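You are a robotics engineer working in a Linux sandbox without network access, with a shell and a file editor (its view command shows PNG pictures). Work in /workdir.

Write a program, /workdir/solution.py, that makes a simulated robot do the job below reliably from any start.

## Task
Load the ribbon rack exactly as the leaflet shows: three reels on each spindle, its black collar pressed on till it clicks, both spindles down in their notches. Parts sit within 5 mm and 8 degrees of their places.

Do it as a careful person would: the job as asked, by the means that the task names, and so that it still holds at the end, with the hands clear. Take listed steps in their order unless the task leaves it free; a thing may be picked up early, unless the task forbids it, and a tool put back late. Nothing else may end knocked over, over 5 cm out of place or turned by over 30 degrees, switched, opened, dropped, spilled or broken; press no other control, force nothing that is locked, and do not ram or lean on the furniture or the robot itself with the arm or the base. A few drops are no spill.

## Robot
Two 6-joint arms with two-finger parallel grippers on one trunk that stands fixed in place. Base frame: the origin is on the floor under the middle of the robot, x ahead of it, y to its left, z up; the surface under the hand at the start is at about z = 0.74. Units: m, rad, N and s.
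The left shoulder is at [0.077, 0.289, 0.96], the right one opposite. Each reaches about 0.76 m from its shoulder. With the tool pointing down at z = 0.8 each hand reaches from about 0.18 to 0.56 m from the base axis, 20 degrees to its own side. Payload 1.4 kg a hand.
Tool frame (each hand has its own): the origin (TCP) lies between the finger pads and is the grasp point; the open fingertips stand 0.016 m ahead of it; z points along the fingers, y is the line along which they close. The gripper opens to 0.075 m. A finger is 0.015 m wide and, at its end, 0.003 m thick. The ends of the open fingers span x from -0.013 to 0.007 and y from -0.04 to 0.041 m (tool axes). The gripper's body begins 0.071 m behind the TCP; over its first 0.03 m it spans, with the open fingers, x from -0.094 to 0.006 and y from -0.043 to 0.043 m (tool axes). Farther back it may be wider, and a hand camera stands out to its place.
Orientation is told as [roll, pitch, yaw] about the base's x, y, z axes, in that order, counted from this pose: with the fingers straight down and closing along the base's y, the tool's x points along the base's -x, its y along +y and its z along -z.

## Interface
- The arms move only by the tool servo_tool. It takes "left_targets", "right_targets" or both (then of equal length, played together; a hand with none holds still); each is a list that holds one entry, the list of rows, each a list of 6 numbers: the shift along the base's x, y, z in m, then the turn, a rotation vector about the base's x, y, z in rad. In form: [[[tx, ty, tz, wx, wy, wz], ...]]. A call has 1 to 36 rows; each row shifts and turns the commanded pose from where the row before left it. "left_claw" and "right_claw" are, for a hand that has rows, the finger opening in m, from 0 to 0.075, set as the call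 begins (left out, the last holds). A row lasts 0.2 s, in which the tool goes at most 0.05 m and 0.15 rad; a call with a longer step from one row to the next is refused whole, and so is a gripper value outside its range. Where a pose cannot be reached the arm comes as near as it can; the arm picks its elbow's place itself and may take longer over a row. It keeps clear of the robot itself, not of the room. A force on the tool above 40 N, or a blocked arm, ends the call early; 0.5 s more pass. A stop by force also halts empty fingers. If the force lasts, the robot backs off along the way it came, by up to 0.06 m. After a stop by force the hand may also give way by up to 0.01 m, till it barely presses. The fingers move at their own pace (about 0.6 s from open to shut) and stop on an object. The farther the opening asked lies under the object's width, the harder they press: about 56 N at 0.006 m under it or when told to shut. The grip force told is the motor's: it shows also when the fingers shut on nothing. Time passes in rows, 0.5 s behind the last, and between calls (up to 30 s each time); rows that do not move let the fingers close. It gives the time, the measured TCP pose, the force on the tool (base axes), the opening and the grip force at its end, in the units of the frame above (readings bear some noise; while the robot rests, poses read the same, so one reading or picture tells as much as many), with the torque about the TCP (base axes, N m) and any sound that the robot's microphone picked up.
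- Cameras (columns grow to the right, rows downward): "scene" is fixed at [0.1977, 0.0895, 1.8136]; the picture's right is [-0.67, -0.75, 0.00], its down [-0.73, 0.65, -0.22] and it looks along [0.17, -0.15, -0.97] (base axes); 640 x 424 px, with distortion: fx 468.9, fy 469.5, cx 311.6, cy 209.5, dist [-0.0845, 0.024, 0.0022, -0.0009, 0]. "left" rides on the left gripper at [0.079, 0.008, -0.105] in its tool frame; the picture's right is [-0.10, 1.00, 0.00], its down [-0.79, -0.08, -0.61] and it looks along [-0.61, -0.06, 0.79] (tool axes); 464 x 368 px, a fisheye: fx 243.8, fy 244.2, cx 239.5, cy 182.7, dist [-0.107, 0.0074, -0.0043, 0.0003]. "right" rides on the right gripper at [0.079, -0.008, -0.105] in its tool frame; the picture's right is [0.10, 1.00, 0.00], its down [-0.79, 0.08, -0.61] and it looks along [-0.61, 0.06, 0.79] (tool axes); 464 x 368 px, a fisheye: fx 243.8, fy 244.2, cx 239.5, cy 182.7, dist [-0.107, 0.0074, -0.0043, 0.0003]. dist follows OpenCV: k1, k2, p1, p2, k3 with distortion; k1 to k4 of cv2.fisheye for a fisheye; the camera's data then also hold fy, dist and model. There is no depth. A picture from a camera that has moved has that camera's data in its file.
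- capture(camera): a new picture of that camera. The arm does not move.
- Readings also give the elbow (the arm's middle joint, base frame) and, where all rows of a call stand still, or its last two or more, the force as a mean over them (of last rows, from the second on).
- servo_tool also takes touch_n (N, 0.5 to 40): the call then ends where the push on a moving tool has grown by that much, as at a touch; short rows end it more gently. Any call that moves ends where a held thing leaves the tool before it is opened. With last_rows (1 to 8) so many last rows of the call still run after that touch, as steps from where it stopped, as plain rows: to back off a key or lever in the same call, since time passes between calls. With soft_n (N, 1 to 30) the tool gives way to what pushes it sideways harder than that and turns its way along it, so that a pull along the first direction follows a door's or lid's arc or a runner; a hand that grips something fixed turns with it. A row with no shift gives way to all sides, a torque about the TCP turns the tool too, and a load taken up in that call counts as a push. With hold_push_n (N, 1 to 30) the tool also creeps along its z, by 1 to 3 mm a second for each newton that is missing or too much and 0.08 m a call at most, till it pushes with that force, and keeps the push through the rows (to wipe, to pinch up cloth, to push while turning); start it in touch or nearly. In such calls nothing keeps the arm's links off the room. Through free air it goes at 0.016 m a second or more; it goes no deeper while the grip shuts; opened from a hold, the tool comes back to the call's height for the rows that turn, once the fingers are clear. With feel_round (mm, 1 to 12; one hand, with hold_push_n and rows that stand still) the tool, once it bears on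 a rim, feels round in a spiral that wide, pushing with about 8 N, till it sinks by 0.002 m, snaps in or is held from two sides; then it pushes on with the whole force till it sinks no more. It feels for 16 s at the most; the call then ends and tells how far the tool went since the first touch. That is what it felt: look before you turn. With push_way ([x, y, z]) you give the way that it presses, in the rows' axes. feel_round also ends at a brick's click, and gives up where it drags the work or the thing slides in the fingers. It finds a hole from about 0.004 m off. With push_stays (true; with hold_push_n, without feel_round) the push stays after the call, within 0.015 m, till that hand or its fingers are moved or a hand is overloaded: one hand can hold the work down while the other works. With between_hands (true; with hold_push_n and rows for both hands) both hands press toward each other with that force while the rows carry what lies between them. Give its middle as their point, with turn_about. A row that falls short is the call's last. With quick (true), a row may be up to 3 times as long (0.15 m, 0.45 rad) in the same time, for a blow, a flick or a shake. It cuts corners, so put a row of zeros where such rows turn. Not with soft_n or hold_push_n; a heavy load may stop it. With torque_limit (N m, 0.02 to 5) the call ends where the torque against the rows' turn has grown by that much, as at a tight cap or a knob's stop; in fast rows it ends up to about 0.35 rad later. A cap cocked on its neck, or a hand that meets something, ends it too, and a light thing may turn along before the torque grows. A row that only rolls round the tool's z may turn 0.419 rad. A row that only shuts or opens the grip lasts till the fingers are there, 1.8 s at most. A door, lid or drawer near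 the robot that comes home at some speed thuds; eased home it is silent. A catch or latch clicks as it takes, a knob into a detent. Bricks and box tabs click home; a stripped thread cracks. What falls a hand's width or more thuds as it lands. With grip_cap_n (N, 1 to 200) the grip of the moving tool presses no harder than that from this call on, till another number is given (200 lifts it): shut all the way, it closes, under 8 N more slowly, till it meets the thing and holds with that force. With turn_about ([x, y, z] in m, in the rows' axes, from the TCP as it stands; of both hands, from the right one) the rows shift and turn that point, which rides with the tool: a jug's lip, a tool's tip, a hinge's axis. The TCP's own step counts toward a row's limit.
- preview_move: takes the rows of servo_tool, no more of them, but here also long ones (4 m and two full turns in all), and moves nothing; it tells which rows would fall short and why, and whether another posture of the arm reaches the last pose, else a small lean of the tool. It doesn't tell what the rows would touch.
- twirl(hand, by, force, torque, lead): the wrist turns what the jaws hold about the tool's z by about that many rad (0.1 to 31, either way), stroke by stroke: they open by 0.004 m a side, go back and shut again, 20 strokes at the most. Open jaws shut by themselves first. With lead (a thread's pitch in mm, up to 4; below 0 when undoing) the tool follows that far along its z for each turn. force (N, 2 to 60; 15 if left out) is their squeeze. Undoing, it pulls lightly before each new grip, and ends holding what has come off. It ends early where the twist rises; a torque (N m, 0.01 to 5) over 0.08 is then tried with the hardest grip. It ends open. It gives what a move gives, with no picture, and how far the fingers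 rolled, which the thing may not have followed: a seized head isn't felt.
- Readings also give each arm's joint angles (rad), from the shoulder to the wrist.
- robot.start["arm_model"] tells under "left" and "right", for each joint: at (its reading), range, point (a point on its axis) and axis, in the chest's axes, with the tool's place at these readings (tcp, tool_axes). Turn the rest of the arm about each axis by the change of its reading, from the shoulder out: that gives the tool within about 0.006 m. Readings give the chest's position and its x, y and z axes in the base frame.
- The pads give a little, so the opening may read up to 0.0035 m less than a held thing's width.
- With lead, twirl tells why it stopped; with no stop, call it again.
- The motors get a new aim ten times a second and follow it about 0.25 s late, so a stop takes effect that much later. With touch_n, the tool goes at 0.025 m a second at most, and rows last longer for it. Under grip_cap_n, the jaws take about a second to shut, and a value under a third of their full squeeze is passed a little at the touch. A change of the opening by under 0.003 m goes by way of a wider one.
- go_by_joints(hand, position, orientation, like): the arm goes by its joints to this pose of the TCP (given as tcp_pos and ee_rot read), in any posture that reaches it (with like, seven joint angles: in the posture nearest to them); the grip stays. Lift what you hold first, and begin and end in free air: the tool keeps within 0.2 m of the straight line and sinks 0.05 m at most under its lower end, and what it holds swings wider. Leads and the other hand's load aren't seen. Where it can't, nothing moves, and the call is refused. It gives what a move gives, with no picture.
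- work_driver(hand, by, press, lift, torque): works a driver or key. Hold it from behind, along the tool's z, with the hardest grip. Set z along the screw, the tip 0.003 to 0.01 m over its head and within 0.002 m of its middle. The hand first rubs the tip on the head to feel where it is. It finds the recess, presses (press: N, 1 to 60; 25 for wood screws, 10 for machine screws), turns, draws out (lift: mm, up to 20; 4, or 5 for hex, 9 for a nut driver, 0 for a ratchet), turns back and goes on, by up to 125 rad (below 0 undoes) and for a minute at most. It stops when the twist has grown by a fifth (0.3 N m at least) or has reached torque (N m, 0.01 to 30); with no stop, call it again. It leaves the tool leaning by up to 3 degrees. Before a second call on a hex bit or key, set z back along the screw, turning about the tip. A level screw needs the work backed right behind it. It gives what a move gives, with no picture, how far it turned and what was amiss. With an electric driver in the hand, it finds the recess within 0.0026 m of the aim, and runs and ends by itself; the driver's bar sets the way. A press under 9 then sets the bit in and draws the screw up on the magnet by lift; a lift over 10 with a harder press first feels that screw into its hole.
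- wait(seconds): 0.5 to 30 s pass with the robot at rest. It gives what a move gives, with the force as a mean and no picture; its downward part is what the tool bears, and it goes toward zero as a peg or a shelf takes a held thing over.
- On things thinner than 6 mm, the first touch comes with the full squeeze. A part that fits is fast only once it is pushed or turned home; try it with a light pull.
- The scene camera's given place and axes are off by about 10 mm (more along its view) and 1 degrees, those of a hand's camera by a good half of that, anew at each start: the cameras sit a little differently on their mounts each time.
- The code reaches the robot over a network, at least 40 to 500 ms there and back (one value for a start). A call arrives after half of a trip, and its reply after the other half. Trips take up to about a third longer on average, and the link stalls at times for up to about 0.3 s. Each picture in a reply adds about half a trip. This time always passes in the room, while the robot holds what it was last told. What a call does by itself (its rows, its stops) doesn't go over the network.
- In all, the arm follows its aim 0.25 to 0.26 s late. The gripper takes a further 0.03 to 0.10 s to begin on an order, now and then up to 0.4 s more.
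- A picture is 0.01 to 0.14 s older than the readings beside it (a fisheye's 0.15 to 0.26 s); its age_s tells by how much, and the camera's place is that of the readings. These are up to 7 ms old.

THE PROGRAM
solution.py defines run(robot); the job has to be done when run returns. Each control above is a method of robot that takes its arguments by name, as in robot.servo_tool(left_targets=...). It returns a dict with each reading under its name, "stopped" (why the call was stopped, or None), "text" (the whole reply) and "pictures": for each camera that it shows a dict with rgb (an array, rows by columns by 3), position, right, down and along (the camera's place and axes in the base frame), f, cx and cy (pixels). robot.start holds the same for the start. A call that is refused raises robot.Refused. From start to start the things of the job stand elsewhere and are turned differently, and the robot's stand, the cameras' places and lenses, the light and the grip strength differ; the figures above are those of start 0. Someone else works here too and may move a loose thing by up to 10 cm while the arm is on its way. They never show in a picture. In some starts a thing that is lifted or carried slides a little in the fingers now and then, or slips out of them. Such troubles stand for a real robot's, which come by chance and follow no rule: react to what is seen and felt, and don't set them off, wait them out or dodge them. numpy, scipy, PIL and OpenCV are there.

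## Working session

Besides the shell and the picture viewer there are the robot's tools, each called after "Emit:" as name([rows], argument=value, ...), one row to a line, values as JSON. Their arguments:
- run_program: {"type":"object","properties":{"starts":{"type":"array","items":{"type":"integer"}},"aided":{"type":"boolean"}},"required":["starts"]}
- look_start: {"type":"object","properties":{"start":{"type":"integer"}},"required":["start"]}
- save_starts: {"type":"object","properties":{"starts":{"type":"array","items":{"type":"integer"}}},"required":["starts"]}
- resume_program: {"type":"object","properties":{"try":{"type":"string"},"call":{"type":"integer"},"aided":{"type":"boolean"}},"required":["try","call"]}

Start 0 reads:
time: 0.0
left_tcp_pos: [0.3118, 0.111, 0.9784]
left_ee_rot: [0.009, 0.021, 0.0]
left_ft_force: [0.8, -0.5, 1.3]
left_ft_torque: [-0.01, -0.04, -0.01]
left_opening: 0.075
left_gripper_force: 0.1
left_joint angles: [0.567, 0.325, 0.0, 1.456, 1.382, 1.567, 0.567]
left_elbow: [0.1472, 0.242, 1.2094]
right_tcp_pos: [0.2647, -0.4582, 1.0094]
right_ee_rot: [-0.012, -0.007, -0.002]
right_ft_force: [-0.4, -0.7, 0.1]
right_ft_torque: [-0.06, 0.03, 0.0]
right_opening: 0.075
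right_gripper_force: 0.0
right_joint angles: [-0.564, 0.08, 0.0, 1.625, 1.426, 1.578, -0.562]
right_elbow: [0.0947, -0.3221, 1.2237]
chest position: [-0.0002, 0.0001, 0.9601]
chest axes: [[1.0, 0.0004, 0.0], [-0.0004, 1.0, 0.0], [0.0, 0.0, 1.0]]
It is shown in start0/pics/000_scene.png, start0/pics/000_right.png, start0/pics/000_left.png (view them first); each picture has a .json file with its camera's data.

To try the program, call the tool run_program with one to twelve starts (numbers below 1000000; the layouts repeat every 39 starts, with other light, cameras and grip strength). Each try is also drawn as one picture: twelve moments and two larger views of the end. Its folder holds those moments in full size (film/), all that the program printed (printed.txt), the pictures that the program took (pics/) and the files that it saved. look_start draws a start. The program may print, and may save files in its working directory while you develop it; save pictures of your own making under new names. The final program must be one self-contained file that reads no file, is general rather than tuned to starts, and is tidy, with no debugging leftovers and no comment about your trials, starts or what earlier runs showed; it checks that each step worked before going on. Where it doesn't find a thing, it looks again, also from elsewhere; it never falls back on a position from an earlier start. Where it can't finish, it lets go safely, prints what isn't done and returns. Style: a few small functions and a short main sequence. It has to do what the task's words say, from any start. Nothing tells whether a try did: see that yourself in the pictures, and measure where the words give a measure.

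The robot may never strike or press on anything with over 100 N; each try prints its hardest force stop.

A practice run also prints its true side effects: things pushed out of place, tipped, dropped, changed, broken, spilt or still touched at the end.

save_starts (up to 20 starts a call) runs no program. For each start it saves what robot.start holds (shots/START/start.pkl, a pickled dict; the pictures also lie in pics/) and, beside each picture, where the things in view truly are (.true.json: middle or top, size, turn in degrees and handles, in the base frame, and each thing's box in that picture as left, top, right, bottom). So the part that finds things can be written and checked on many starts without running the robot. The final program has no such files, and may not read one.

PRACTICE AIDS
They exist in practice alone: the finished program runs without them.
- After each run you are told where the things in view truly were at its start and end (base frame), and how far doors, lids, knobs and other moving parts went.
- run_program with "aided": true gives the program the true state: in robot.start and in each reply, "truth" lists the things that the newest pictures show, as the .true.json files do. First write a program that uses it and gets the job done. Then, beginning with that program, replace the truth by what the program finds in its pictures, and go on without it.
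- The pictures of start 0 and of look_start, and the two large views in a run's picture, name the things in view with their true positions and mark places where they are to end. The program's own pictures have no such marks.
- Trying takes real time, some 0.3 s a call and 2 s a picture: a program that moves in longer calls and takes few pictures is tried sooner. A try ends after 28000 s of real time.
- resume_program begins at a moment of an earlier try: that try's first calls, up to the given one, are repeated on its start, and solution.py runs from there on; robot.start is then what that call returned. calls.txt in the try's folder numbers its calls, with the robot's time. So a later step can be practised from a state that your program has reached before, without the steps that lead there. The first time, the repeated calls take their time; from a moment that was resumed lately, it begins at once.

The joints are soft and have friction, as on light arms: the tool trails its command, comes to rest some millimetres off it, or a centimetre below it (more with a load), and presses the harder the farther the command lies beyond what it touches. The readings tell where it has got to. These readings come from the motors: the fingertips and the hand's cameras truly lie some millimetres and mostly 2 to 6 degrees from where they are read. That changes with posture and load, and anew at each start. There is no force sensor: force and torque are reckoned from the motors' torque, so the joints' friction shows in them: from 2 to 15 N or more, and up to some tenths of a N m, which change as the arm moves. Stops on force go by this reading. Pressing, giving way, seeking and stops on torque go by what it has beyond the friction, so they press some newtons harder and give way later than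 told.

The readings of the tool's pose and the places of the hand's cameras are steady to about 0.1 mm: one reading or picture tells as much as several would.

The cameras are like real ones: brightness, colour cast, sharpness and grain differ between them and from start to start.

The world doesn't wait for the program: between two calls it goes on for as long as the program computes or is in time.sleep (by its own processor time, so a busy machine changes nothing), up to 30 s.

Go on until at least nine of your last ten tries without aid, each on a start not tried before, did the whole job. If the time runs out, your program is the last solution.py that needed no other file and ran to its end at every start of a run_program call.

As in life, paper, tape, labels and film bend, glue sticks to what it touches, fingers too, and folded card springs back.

```bash
cd /workdir; ls -laR . | head -50; cat start0/pics/*.json
```

```text
.:
total 16
drwxr-xr-x  4 agent agent 4096 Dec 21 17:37 .
drwxr-xr-x 22 root  root  4096 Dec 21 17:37 ..
drwxr-xr-x  2 agent agent 4096 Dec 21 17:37 pics
drwxr-xr-x  3 agent agent 4096 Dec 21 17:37 start0

./pics:
total 8
drwxr-xr-x 2 agent agent 4096 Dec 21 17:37 .
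drwxr-xr-x 4 agent agent 4096 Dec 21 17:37 ..

./start0:
total 12
drwxr-xr-x 3 agent agent 4096 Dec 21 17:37 .
drwxr-xr-x 4 agent agent 4096 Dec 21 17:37 ..
drwxr-xr-x 2 agent agent 4096 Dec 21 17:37 pics

./start0/pics:
total 868
drwxr-xr-x 2 agent agent   4096 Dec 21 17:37 .
drwxr-xr-x 3 agent agent   4096 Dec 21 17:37 ..
-rw-r--r-- 1 agent agent    274 Jan  1  1970 000_left.json
-rw-r--r-- 1 agent agent 237935 Jan  1  1970 000_left.png
-rw-r--r-- 1 agent agent    274 Jan  1  1970 000_right.json
-rw-r--r-- 1 agent agent 240776 Jan  1  1970 000_right.png
-rw-r--r-- 1 agent agent    276 Jan  1  1970 000_scene.json
-rw-r--r-- 1 agent agent 382962 Jan  1  1970 000_scene.png
{"position": [0.2348, 0.1189, 1.0857], "right": [0.0977, 0.9952, 0.0068], "down": [0.799, -0.0825, 0.5957], "along": [0.5934, -0.0527, -0.8032], "f": 243.8, "cx": 239.5, "cy": 182.7, "fy": 244.2, "dist": [-0.107, 0.0074, -0.0043, 0.0003], "model": "fisheye", "age_s": 0.213}{"position": [0.1845, -0.4651, 1.1146], "right": [-0.0963, 0.9953, -0.013], "down": [0.7825, 0.0838, 0.617], "along": [0.6152, 0.0492, -0.7868], "f": 243.8, "cx": 239.5, "cy": 182.7, "fy": 244.2, "dist": [-0.107, 0.0074, -0.0043, 0.0003], "model": "fisheye", "age_s": 0.182}{"position": [0.1977, 0.0895, 1.8136], "right": [-0.665, -0.7468, 0.0], "down": [-0.7279, 0.6482, -0.2234], "along": [0.1668, -0.1486, -0.9747], "f": 468.9, "cx": 311.6, "cy": 209.5, "fy": 469.5, "dist": [-0.0845, 0.024, 0.0022, -0.0009, 0], "model": "radial", "age_s": 0.023}
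```

View /workdir/start0/pics/000_scene.png

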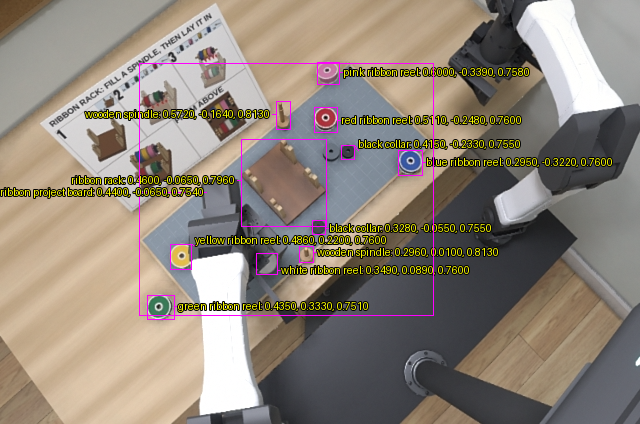

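View /workdir/start0/pics/000_right.png

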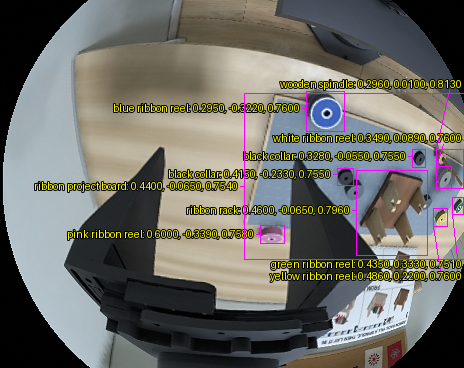

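View /workdir/start0/pics/000_left.png

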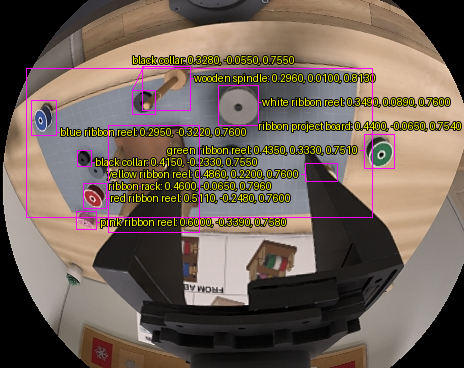

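Emit:
save_starts(starts=[0,1,2,3,4,5,6,7,8,9,10,11,12,13,14,15,16,17,18,19])

```text
shots/0: start.pkl, pics/000_scene.true.json, pics/000_right.true.json, pics/000_left.true.json
shots/1: start.pkl, pics/000_scene.true.json, pics/000_right.true.json, pics/000_left.true.json
shots/2: start.pkl, pics/000_scene.true.json, pics/000_right.true.json, pics/000_left.true.json
shots/3: start.pkl, pics/000_scene.true.json, pics/000_right.true.json, pics/000_left.true.json
shots/4: start.pkl, pics/000_scene.true.json, pics/000_right.true.json, pics/000_left.true.json
shots/5: start.pkl, pics/000_scene.true.json, pics/000_right.true.json, pics/000_left.true.json
shots/6: start.pkl, pics/000_scene.true.json, pics/000_right.true.json, pics/000_left.true.json
shots/7: start.pkl, pics/000_scene.true.json, pics/000_right.true.json, pics/000_left.true.json
shots/8: start.pkl, pics/000_scene.true.json, pics/000_right.true.json, pics/000_left.true.json
shots/9: start.pkl, pics/000_scene.true.json, pics/000_right.true.json, pics/000_left.true.json
shots/10: start.pkl, pics/000_scene.true.json, pics/000_right.true.json, pics/000_left.true.json
shots/11: start.pkl, pics/000_scene.true.json, pics/000_right.true.json, pics/000_left.true.json
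shots/12: start.pkl, pics/000_scene.true.json, pics/000_right.true.json, pics/000_left.true.json
shots/13: start.pkl, pics/000_scene.true.json, pics/000_right.true.json, pics/000_left.true.json
shots/14: start.pkl, pics/000_scene.true.json, pics/000_right.true.json, pics/000_left.true.json
shots/15: start.pkl, pics/000_scene.true.json, pics/000_right.true.json, pics/000_left.true.json
shots/16: start.pkl, pics/000_scene.true.json, pics/000_right.true.json, pics/000_left.true.json
shots/17: start.pkl, pics/000_scene.true.json, pics/000_right.true.json, pics/000_left.true.json
shots/18: start.pkl, pics/000_scene.true.json, pics/000_right.true.json, pics/000_left.true.json
shots/19: start.pkl, pics/000_scene.true.json, pics/000_right.true.json, pics/000_left.true.json
```

```bash
cd /workdir; ls -R shots | head -40; ls pics | head; nproc; free -g; python3 -c "import cv2,scipy,numpy,sys;print(cv2.__version__,scipy.__version__,numpy.__version__,sys.version)"; pip list 2>/dev/null
```

```text
shots:
0
1
10
11
12
13
14
15
16
17
18
19
2
3
4
5
6
7
8
9

shots/0:
pics
start.pkl

shots/0/pics:
000_left.json
000_left.png
000_left.true.json
000_right.json
000_right.png
000_right.true.json
000_scene.json
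000_scene.png
000_scene.true.json

shots/1:
pics
start.pkl
2
               total        used        free      shared  buff/cache   available
Mem:               3           0           3           0           0           3
Swap:              0           0           0
4.12.0 1.16.1 2.3.5 3.13.15 (main, Aug  5 2026, 12:25:43) [GCC 15.3.0]
```

Emit:
save_starts(starts=[20,21,22,23,24,25,26,27,28,29,30,31,32,33,34,35,36,37,38,39])

```text
shots/20: start.pkl, pics/000_scene.true.json, pics/000_right.true.json, pics/000_left.true.json
shots/21: start.pkl, pics/000_scene.true.json, pics/000_right.true.json, pics/000_left.true.json
shots/22: start.pkl, pics/000_scene.true.json, pics/000_right.true.json, pics/000_left.true.json
shots/23: start.pkl, pics/000_scene.true.json, pics/000_right.true.json, pics/000_left.true.json
shots/24: start.pkl, pics/000_scene.true.json, pics/000_right.true.json, pics/000_left.true.json
shots/25: start.pkl, pics/000_scene.true.json, pics/000_right.true.json, pics/000_left.true.json
shots/26: start.pkl, pics/000_scene.true.json, pics/000_right.true.json, pics/000_left.true.json
shots/27: start.pkl, pics/000_scene.true.json, pics/000_right.true.json, pics/000_left.true.json
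shots/28: start.pkl, pics/000_scene.true.json, pics/000_right.true.json, pics/000_left.true.json
shots/29: start.pkl, pics/000_scene.true.json, pics/000_right.true.json, pics/000_left.true.json
shots/30: start.pkl, pics/000_scene.true.json, pics/000_right.true.json, pics/000_left.true.json
shots/31: start.pkl, pics/000_scene.true.json, pics/000_right.true.json, pics/000_left.true.json
shots/32: start.pkl, pics/000_scene.true.json, pics/000_right.true.json, pics/000_left.true.json
shots/33: start.pkl, pics/000_scene.true.json, pics/000_right.true.json, pics/000_left.true.json
shots/34: start.pkl, pics/000_scene.true.json, pics/000_right.true.json, pics/000_left.true.json
shots/35: start.pkl, pics/000_scene.true.json, pics/000_right.true.json, pics/000_left.true.json
shots/36: start.pkl, pics/000_scene.true.json, pics/000_right.true.json, pics/000_left.true.json
shots/37: start.pkl, pics/000_scene.true.json, pics/000_right.true.json, pics/000_left.true.json
shots/38: start.pkl, pics/000_scene.true.json, pics/000_right.true.json, pics/000_left.true.json
shots/39: start.pkl, pics/000_scene.true.json, pics/000_right.true.json, pics/000_left.true.json
```

```bash
cd /workdir; cat shots/0/pics/000_scene.true.json; echo; python3 -c "
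import pickle
d=pickle.load(open('shots/0/start.pkl','rb'))
for k,v in d.items():
    if k=='pictures':
        for c,p in v.items(): print(c,{a:(b if a!='rgb' else b.shape) for a,b in p.items()})
    else: print(k,repr(v))
"
```

```text
{"time_s": 0.0, "things": [{"name": "wooden spindle", "centre": [0.572, -0.164, 0.813], "size": [0.031, 0.031, 0.128], "yaw": -146.0, "tilt": 0, "foot_top_z": [0.749, 0.877], "box": [276, 101, 290, 129]}, {"name": "red ribbon reel", "centre": [0.511, -0.248, 0.76], "size": [0.054, 0.054, 0.022], "yaw": -153.0, "tilt": 0, "foot_top_z": [0.749, 0.771], "box": [314, 107, 337, 132]}, {"name": "white ribbon reel", "centre": [0.349, 0.089, 0.76], "size": [0.054, 0.054, 0.022], "yaw": -21.0, "tilt": 0, "foot_top_z": [0.749, 0.771], "box": [256, 253, 277, 274]}, {"name": "green ribbon reel", "centre": [0.435, 0.333, 0.751], "size": [0.054, 0.054, 0.022], "yaw": 128.0, "tilt": 0, "foot_top_z": [0.74, 0.762], "box": [147, 295, 174, 319]}, {"name": "wooden spindle", "centre": [0.296, 0.01, 0.813], "size": [0.031, 0.031, 0.128], "yaw": -131.0, "tilt": 0, "foot_top_z": [0.749, 0.877], "box": [299, 246, 313, 262]}, {"name": "blue ribbon reel", "centre": [0.295, -0.322, 0.76], "size": [0.054, 0.054, 0.022], "yaw": -165.0, "tilt": 0, "foot_top_z": [0.749, 0.771], "box": [398, 150, 422, 175]}, {"name": "yellow ribbon reel", "centre": [0.486, 0.22, 0.76], "size": [0.054, 0.054, 0.022], "yaw": -112.0, "tilt": 0, "foot_top_z": [0.749, 0.771], "box": [170, 244, 191, 269]}, {"name": "pink ribbon reel", "centre": [0.6, -0.339, 0.758], "size": [0.054, 0.054, 0.022], "yaw": -66.0, "tilt": 15, "foot_top_z": [0.738, 0.778], "box": [317, 62, 339, 84]}, {"name": "black collar", "centre": [0.328, -0.055, 0.755], "size": [0.032, 0.032, 0.012], "yaw": -161.0, "tilt":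 0, "foot_top_z": [0.749, 0.761], "box": [312, 220, 325, 234]}, {"name": "black collar", "centre": [0.415, -0.233, 0.755], "size": [0.032, 0.032, 0.012], "yaw": -88.0, "tilt": 0, "foot_top_z": [0.749, 0.761], "box": [341, 145, 354, 159]}, {"name": "ribbon rack", "centre": [0.46, -0.065, 0.796], "size": [0.124, 0.164, 0.095], "yaw": -90.0, "tilt": 0, "foot_top_z": [0.749, 0.844], "box": [241, 139, 326, 226]}, {"name": "ribbon project board", "centre": [0.44, -0.065, 0.754], "size": [0.68, 0.3, 0.028], "yaw": -90.0, "tilt": 0, "foot_top_z": [0.74, 0.768], "box": [139, 63, 433, 315]}]}
stopped None
text 'time: 0.0\nleft_tcp_pos: [0.3118, 0.111, 0.9784]\nleft_ee_rot: [0.009, 0.021, 0.0]\nleft_ft_force: [0.8, -0.5, 1.3]\nleft_ft_torque: [-0.01, -0.04, -0.01]\nleft_opening: 0.075\nleft_gripper_force: 0.1\nleft_joint angles: [0.567, 0.325, 0.0, 1.456, 1.382, 1.567, 0.567]\nleft_elbow: [0.1472, 0.242, 1.2094]\nright_tcp_pos: [0.2647, -0.4582, 1.0094]\nright_ee_rot: [-0.012, -0.007, -0.002]\nright_ft_force: [-0.4, -0.7, 0.1]\nright_ft_torque: [-0.06, 0.03, 0.0]\nright_opening: 0.075\nright_gripper_force: 0.0\nright_joint angles: [-0.564, 0.08, 0.0, 1.625, 1.426, 1.578, -0.562]\nright_elbow: [0.0947, -0.3221, 1.2237]\nchest position: [-0.0002, 0.0001, 0.9601]\nchest axes: [[1.0, 0.0004, 0.0], [-0.0004, 1.0, 0.0], [0.0, 0.0, 1.0]]'
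time 0.0
left_tcp_pos [0.3118, 0.111, 0.9784]
left_ee_rot [0.009, 0.021, 0.0]
left_ft_force [0.8, -0.5, 1.3]
left_ft_torque [-0.01, -0.04, -0.01]
left_opening 0.075
left_gripper_force 0.1
left_joint angles [0.567, 0.325, 0.0, 1.456, 1.382, 1.567, 0.567]
left_elbow [0.1472, 0.242, 1.2094]
right_tcp_pos [0.2647, -0.4582, 1.0094]
right_ee_rot [-0.012, -0.007, -0.002]
right_ft_force [-0.4, -0.7, 0.1]
right_ft_torque [-0.06, 0.03, 0.0]
right_opening 0.075
right_gripper_force 0.0
right_joint angles [-0.564, 0.08, 0.0, 1.625, 1.426, 1.578, -0.562]
right_elbow [0.0947, -0.3221, 1.2237]
chest position [-0.0002, 0.0001, 0.9601]
chest axes [[1.0, 0.0004, 0.0], [-0.0004, 1.0, 0.0], [0.0, 0.0, 1.0]]
scene {'position': array([0.1977, 0.0895, 1.8136]), 'right': array([-0.665 , -0.7468,  0.    ]), 'down': array([-0.7279,  0.6482, -0.2234]), 'along': array([ 0.1668, -0.1486, -0.9747]), 'f': 468.9, 'cx': 311.6, 'cy': 209.5, 'fy': 469.5, 'dist': array([-0.0845,  0.024 ,  0.0022, -0.0009,  0.    ]), 'model': 'radial', 'age_s': 0.023, 'rgb': (424, 640, 3)}
right {'position': array([ 0.1845, -0.4651,  1.1146]), 'right': array([-0.0963,  0.9953, -0.013 ]), 'down': array([0.7825, 0.0838, 0.617 ]), 'along': array([ 0.6152,  0.0492, -0.7868]), 'f': 243.8, 'cx': 239.5, 'cy': 182.7, 'fy': 244.2, 'dist': array([-0.107 ,  0.0074, -0.0043,  0.0003]), 'model': 'fisheye', 'age_s': 0.182, 'rgb': (368, 464, 3)}
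left {'position': array([0.2348, 0.1189, 1.0857]), 'right': array([0.0977, 0.9952, 0.0068]), 'down': array([ 0.799 , -0.0825,  0.5957]), 'along': array([ 0.5934, -0.0527, -0.8032]), 'f': 243.8, 'cx': 239.5, 'cy': 182.7, 'fy': 244.2, 'dist': array([-0.107 ,  0.0074, -0.0043,  0.0003]), 'model': 'fisheye', 'age_s': 0.213, 'rgb': (368, 464, 3)}
arm_model {'left': {'at': [0.56758, 0.32515, 0.0, 1.4563, 1.3823, 1.56765, 0.56671], 'range': [[-2.58309, 3.01942], [-1.53589, 2.05949], [0.0, 0.0], [0.03491, 3.05433], [-1.53589, 1.53589], [0.03491, 3.10669], [-2.05949, 2.05949]], 'point': [[0.06, 0.3, -0.0409], [0.0769, 0.2892, 0.0], [0.0769, 0.2892, 0.0], [0.148, 0.2439, 0.2502], [0.3606, 0.1083, 0.2576], [0.3925, 0.088, 0.1827], [0.3585, 0.1096, 0.1483]], 'axis': [[0.0, 0.0, -1.0], [0.5376, 0.8432, 0.0], [0.0, 0.0, 0.0], [0.5376, 0.8432, 0.0], [0.5376, 0.8432, 0.0], [0.843, -0.5374, -0.0222], [0.0204, -0.0093, 0.9997]], 'slides': [False, False, False, False, False, False, False], 'tcp': [0.3118, 0.1108, 0.0183], 'tool_axes': [[-0.9998, 0.0007, 0.0204], [0.0009, 1.0, 0.0093], [-0.0204, 0.0093, -0.9997]]}, 'right': {'at': [-0.56409, 0.07959, 0.0, 1.62473, 1.42506, 1.57743, -0.56217], 'range': [[-2.58309, 3.01942], [-1.53589, 2.05949], [0.0, 0.0], [0.03491, 3.05433], [-1.53589, 1.53589], [0.03491, 3.10669], [-2.05949, 2.05949]], 'point': [[0.06, -0.3, -0.0409], [0.0769, -0.3107, 0.0], [0.0769, -0.3107, 0.0], [0.0946, -0.3219, 0.2632], [0.3066, -0.456, 0.29], [0.3407, -0.4776, 0.2165], [0.3076, -0.4569, 0.1807]], 'axis': [[0.0, 0.0, 1.0], [0.5346, 0.8451, 0.0], [0.0, 0.0, 0.0], [0.5346, 0.8451, 0.0], [0.5346, 0.8451, 0.0], [-0.845, 0.5346, -0.0121], [0.0067, -0.0121, -0.9999]], 'slides': [False, False, False, False, False, False, False], 'tcp': [0.2645, -0.4584, 0.0494], 'tool_axes':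 [[-1.0, 0.0019, -0.0068], [0.002, 0.9999, -0.012], [0.0067, -0.0121, -0.9999]]}}
```

View /workdir/shots/0/pics/000_scene.png

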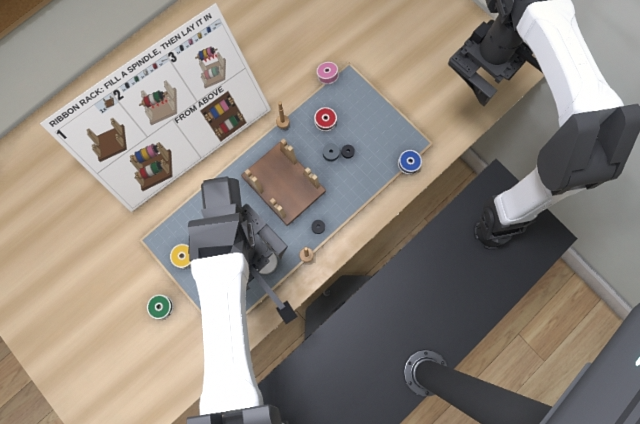

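```bash
cd /workdir; mkdir -p dev view; cat > dev/common.py <<'E'
import pickle, json, numpy as np, cv2
def load(s):
    d=pickle.load(open(f'/workdir/shots/{s}/start.pkl','rb'))
    things={}
    T=[]
    for c in ('scene','left','right'):
        for t in json.load(open(f'/workdir/shots/{s}/pics/000_{c}.true.json'))['things']:
            key=(t['name'],tuple(t['centre']))
            if key not in things: things[key]=t; T.append(t)
    return d,T
def save(name,rgb): cv2.imwrite('/workdir/view/'+name,rgb[...,::-1])
E
python3 -c "
import sys; sys.path.insert(0,'dev')
from common import *
d,T=load(0)
im=d['pictures']['scene']['rgb']
save('a.png',cv2.resize(im[0:220,30:290],None,fx=5,fy=5,interpolation=cv2.INTER_CUBIC))
save('b.png',cv2.resize(im[50:280,220:440],None,fx=5,fy=5,interpolation=cv2.INTER_CUBIC))
ims=[load(s)[0]['pictures']['scene']['rgb'] for s in range(1,7)]
print([i.shape for i in ims])
save('c.png',np.vstack([np.hstack(ims[i:i+2]) for i in (0,2,4)]))
"
```

```text
[(424, 640, 3), (424, 640, 3), (424, 640, 3), (424, 640, 3), (424, 640, 3), (424, 640, 3)]
```

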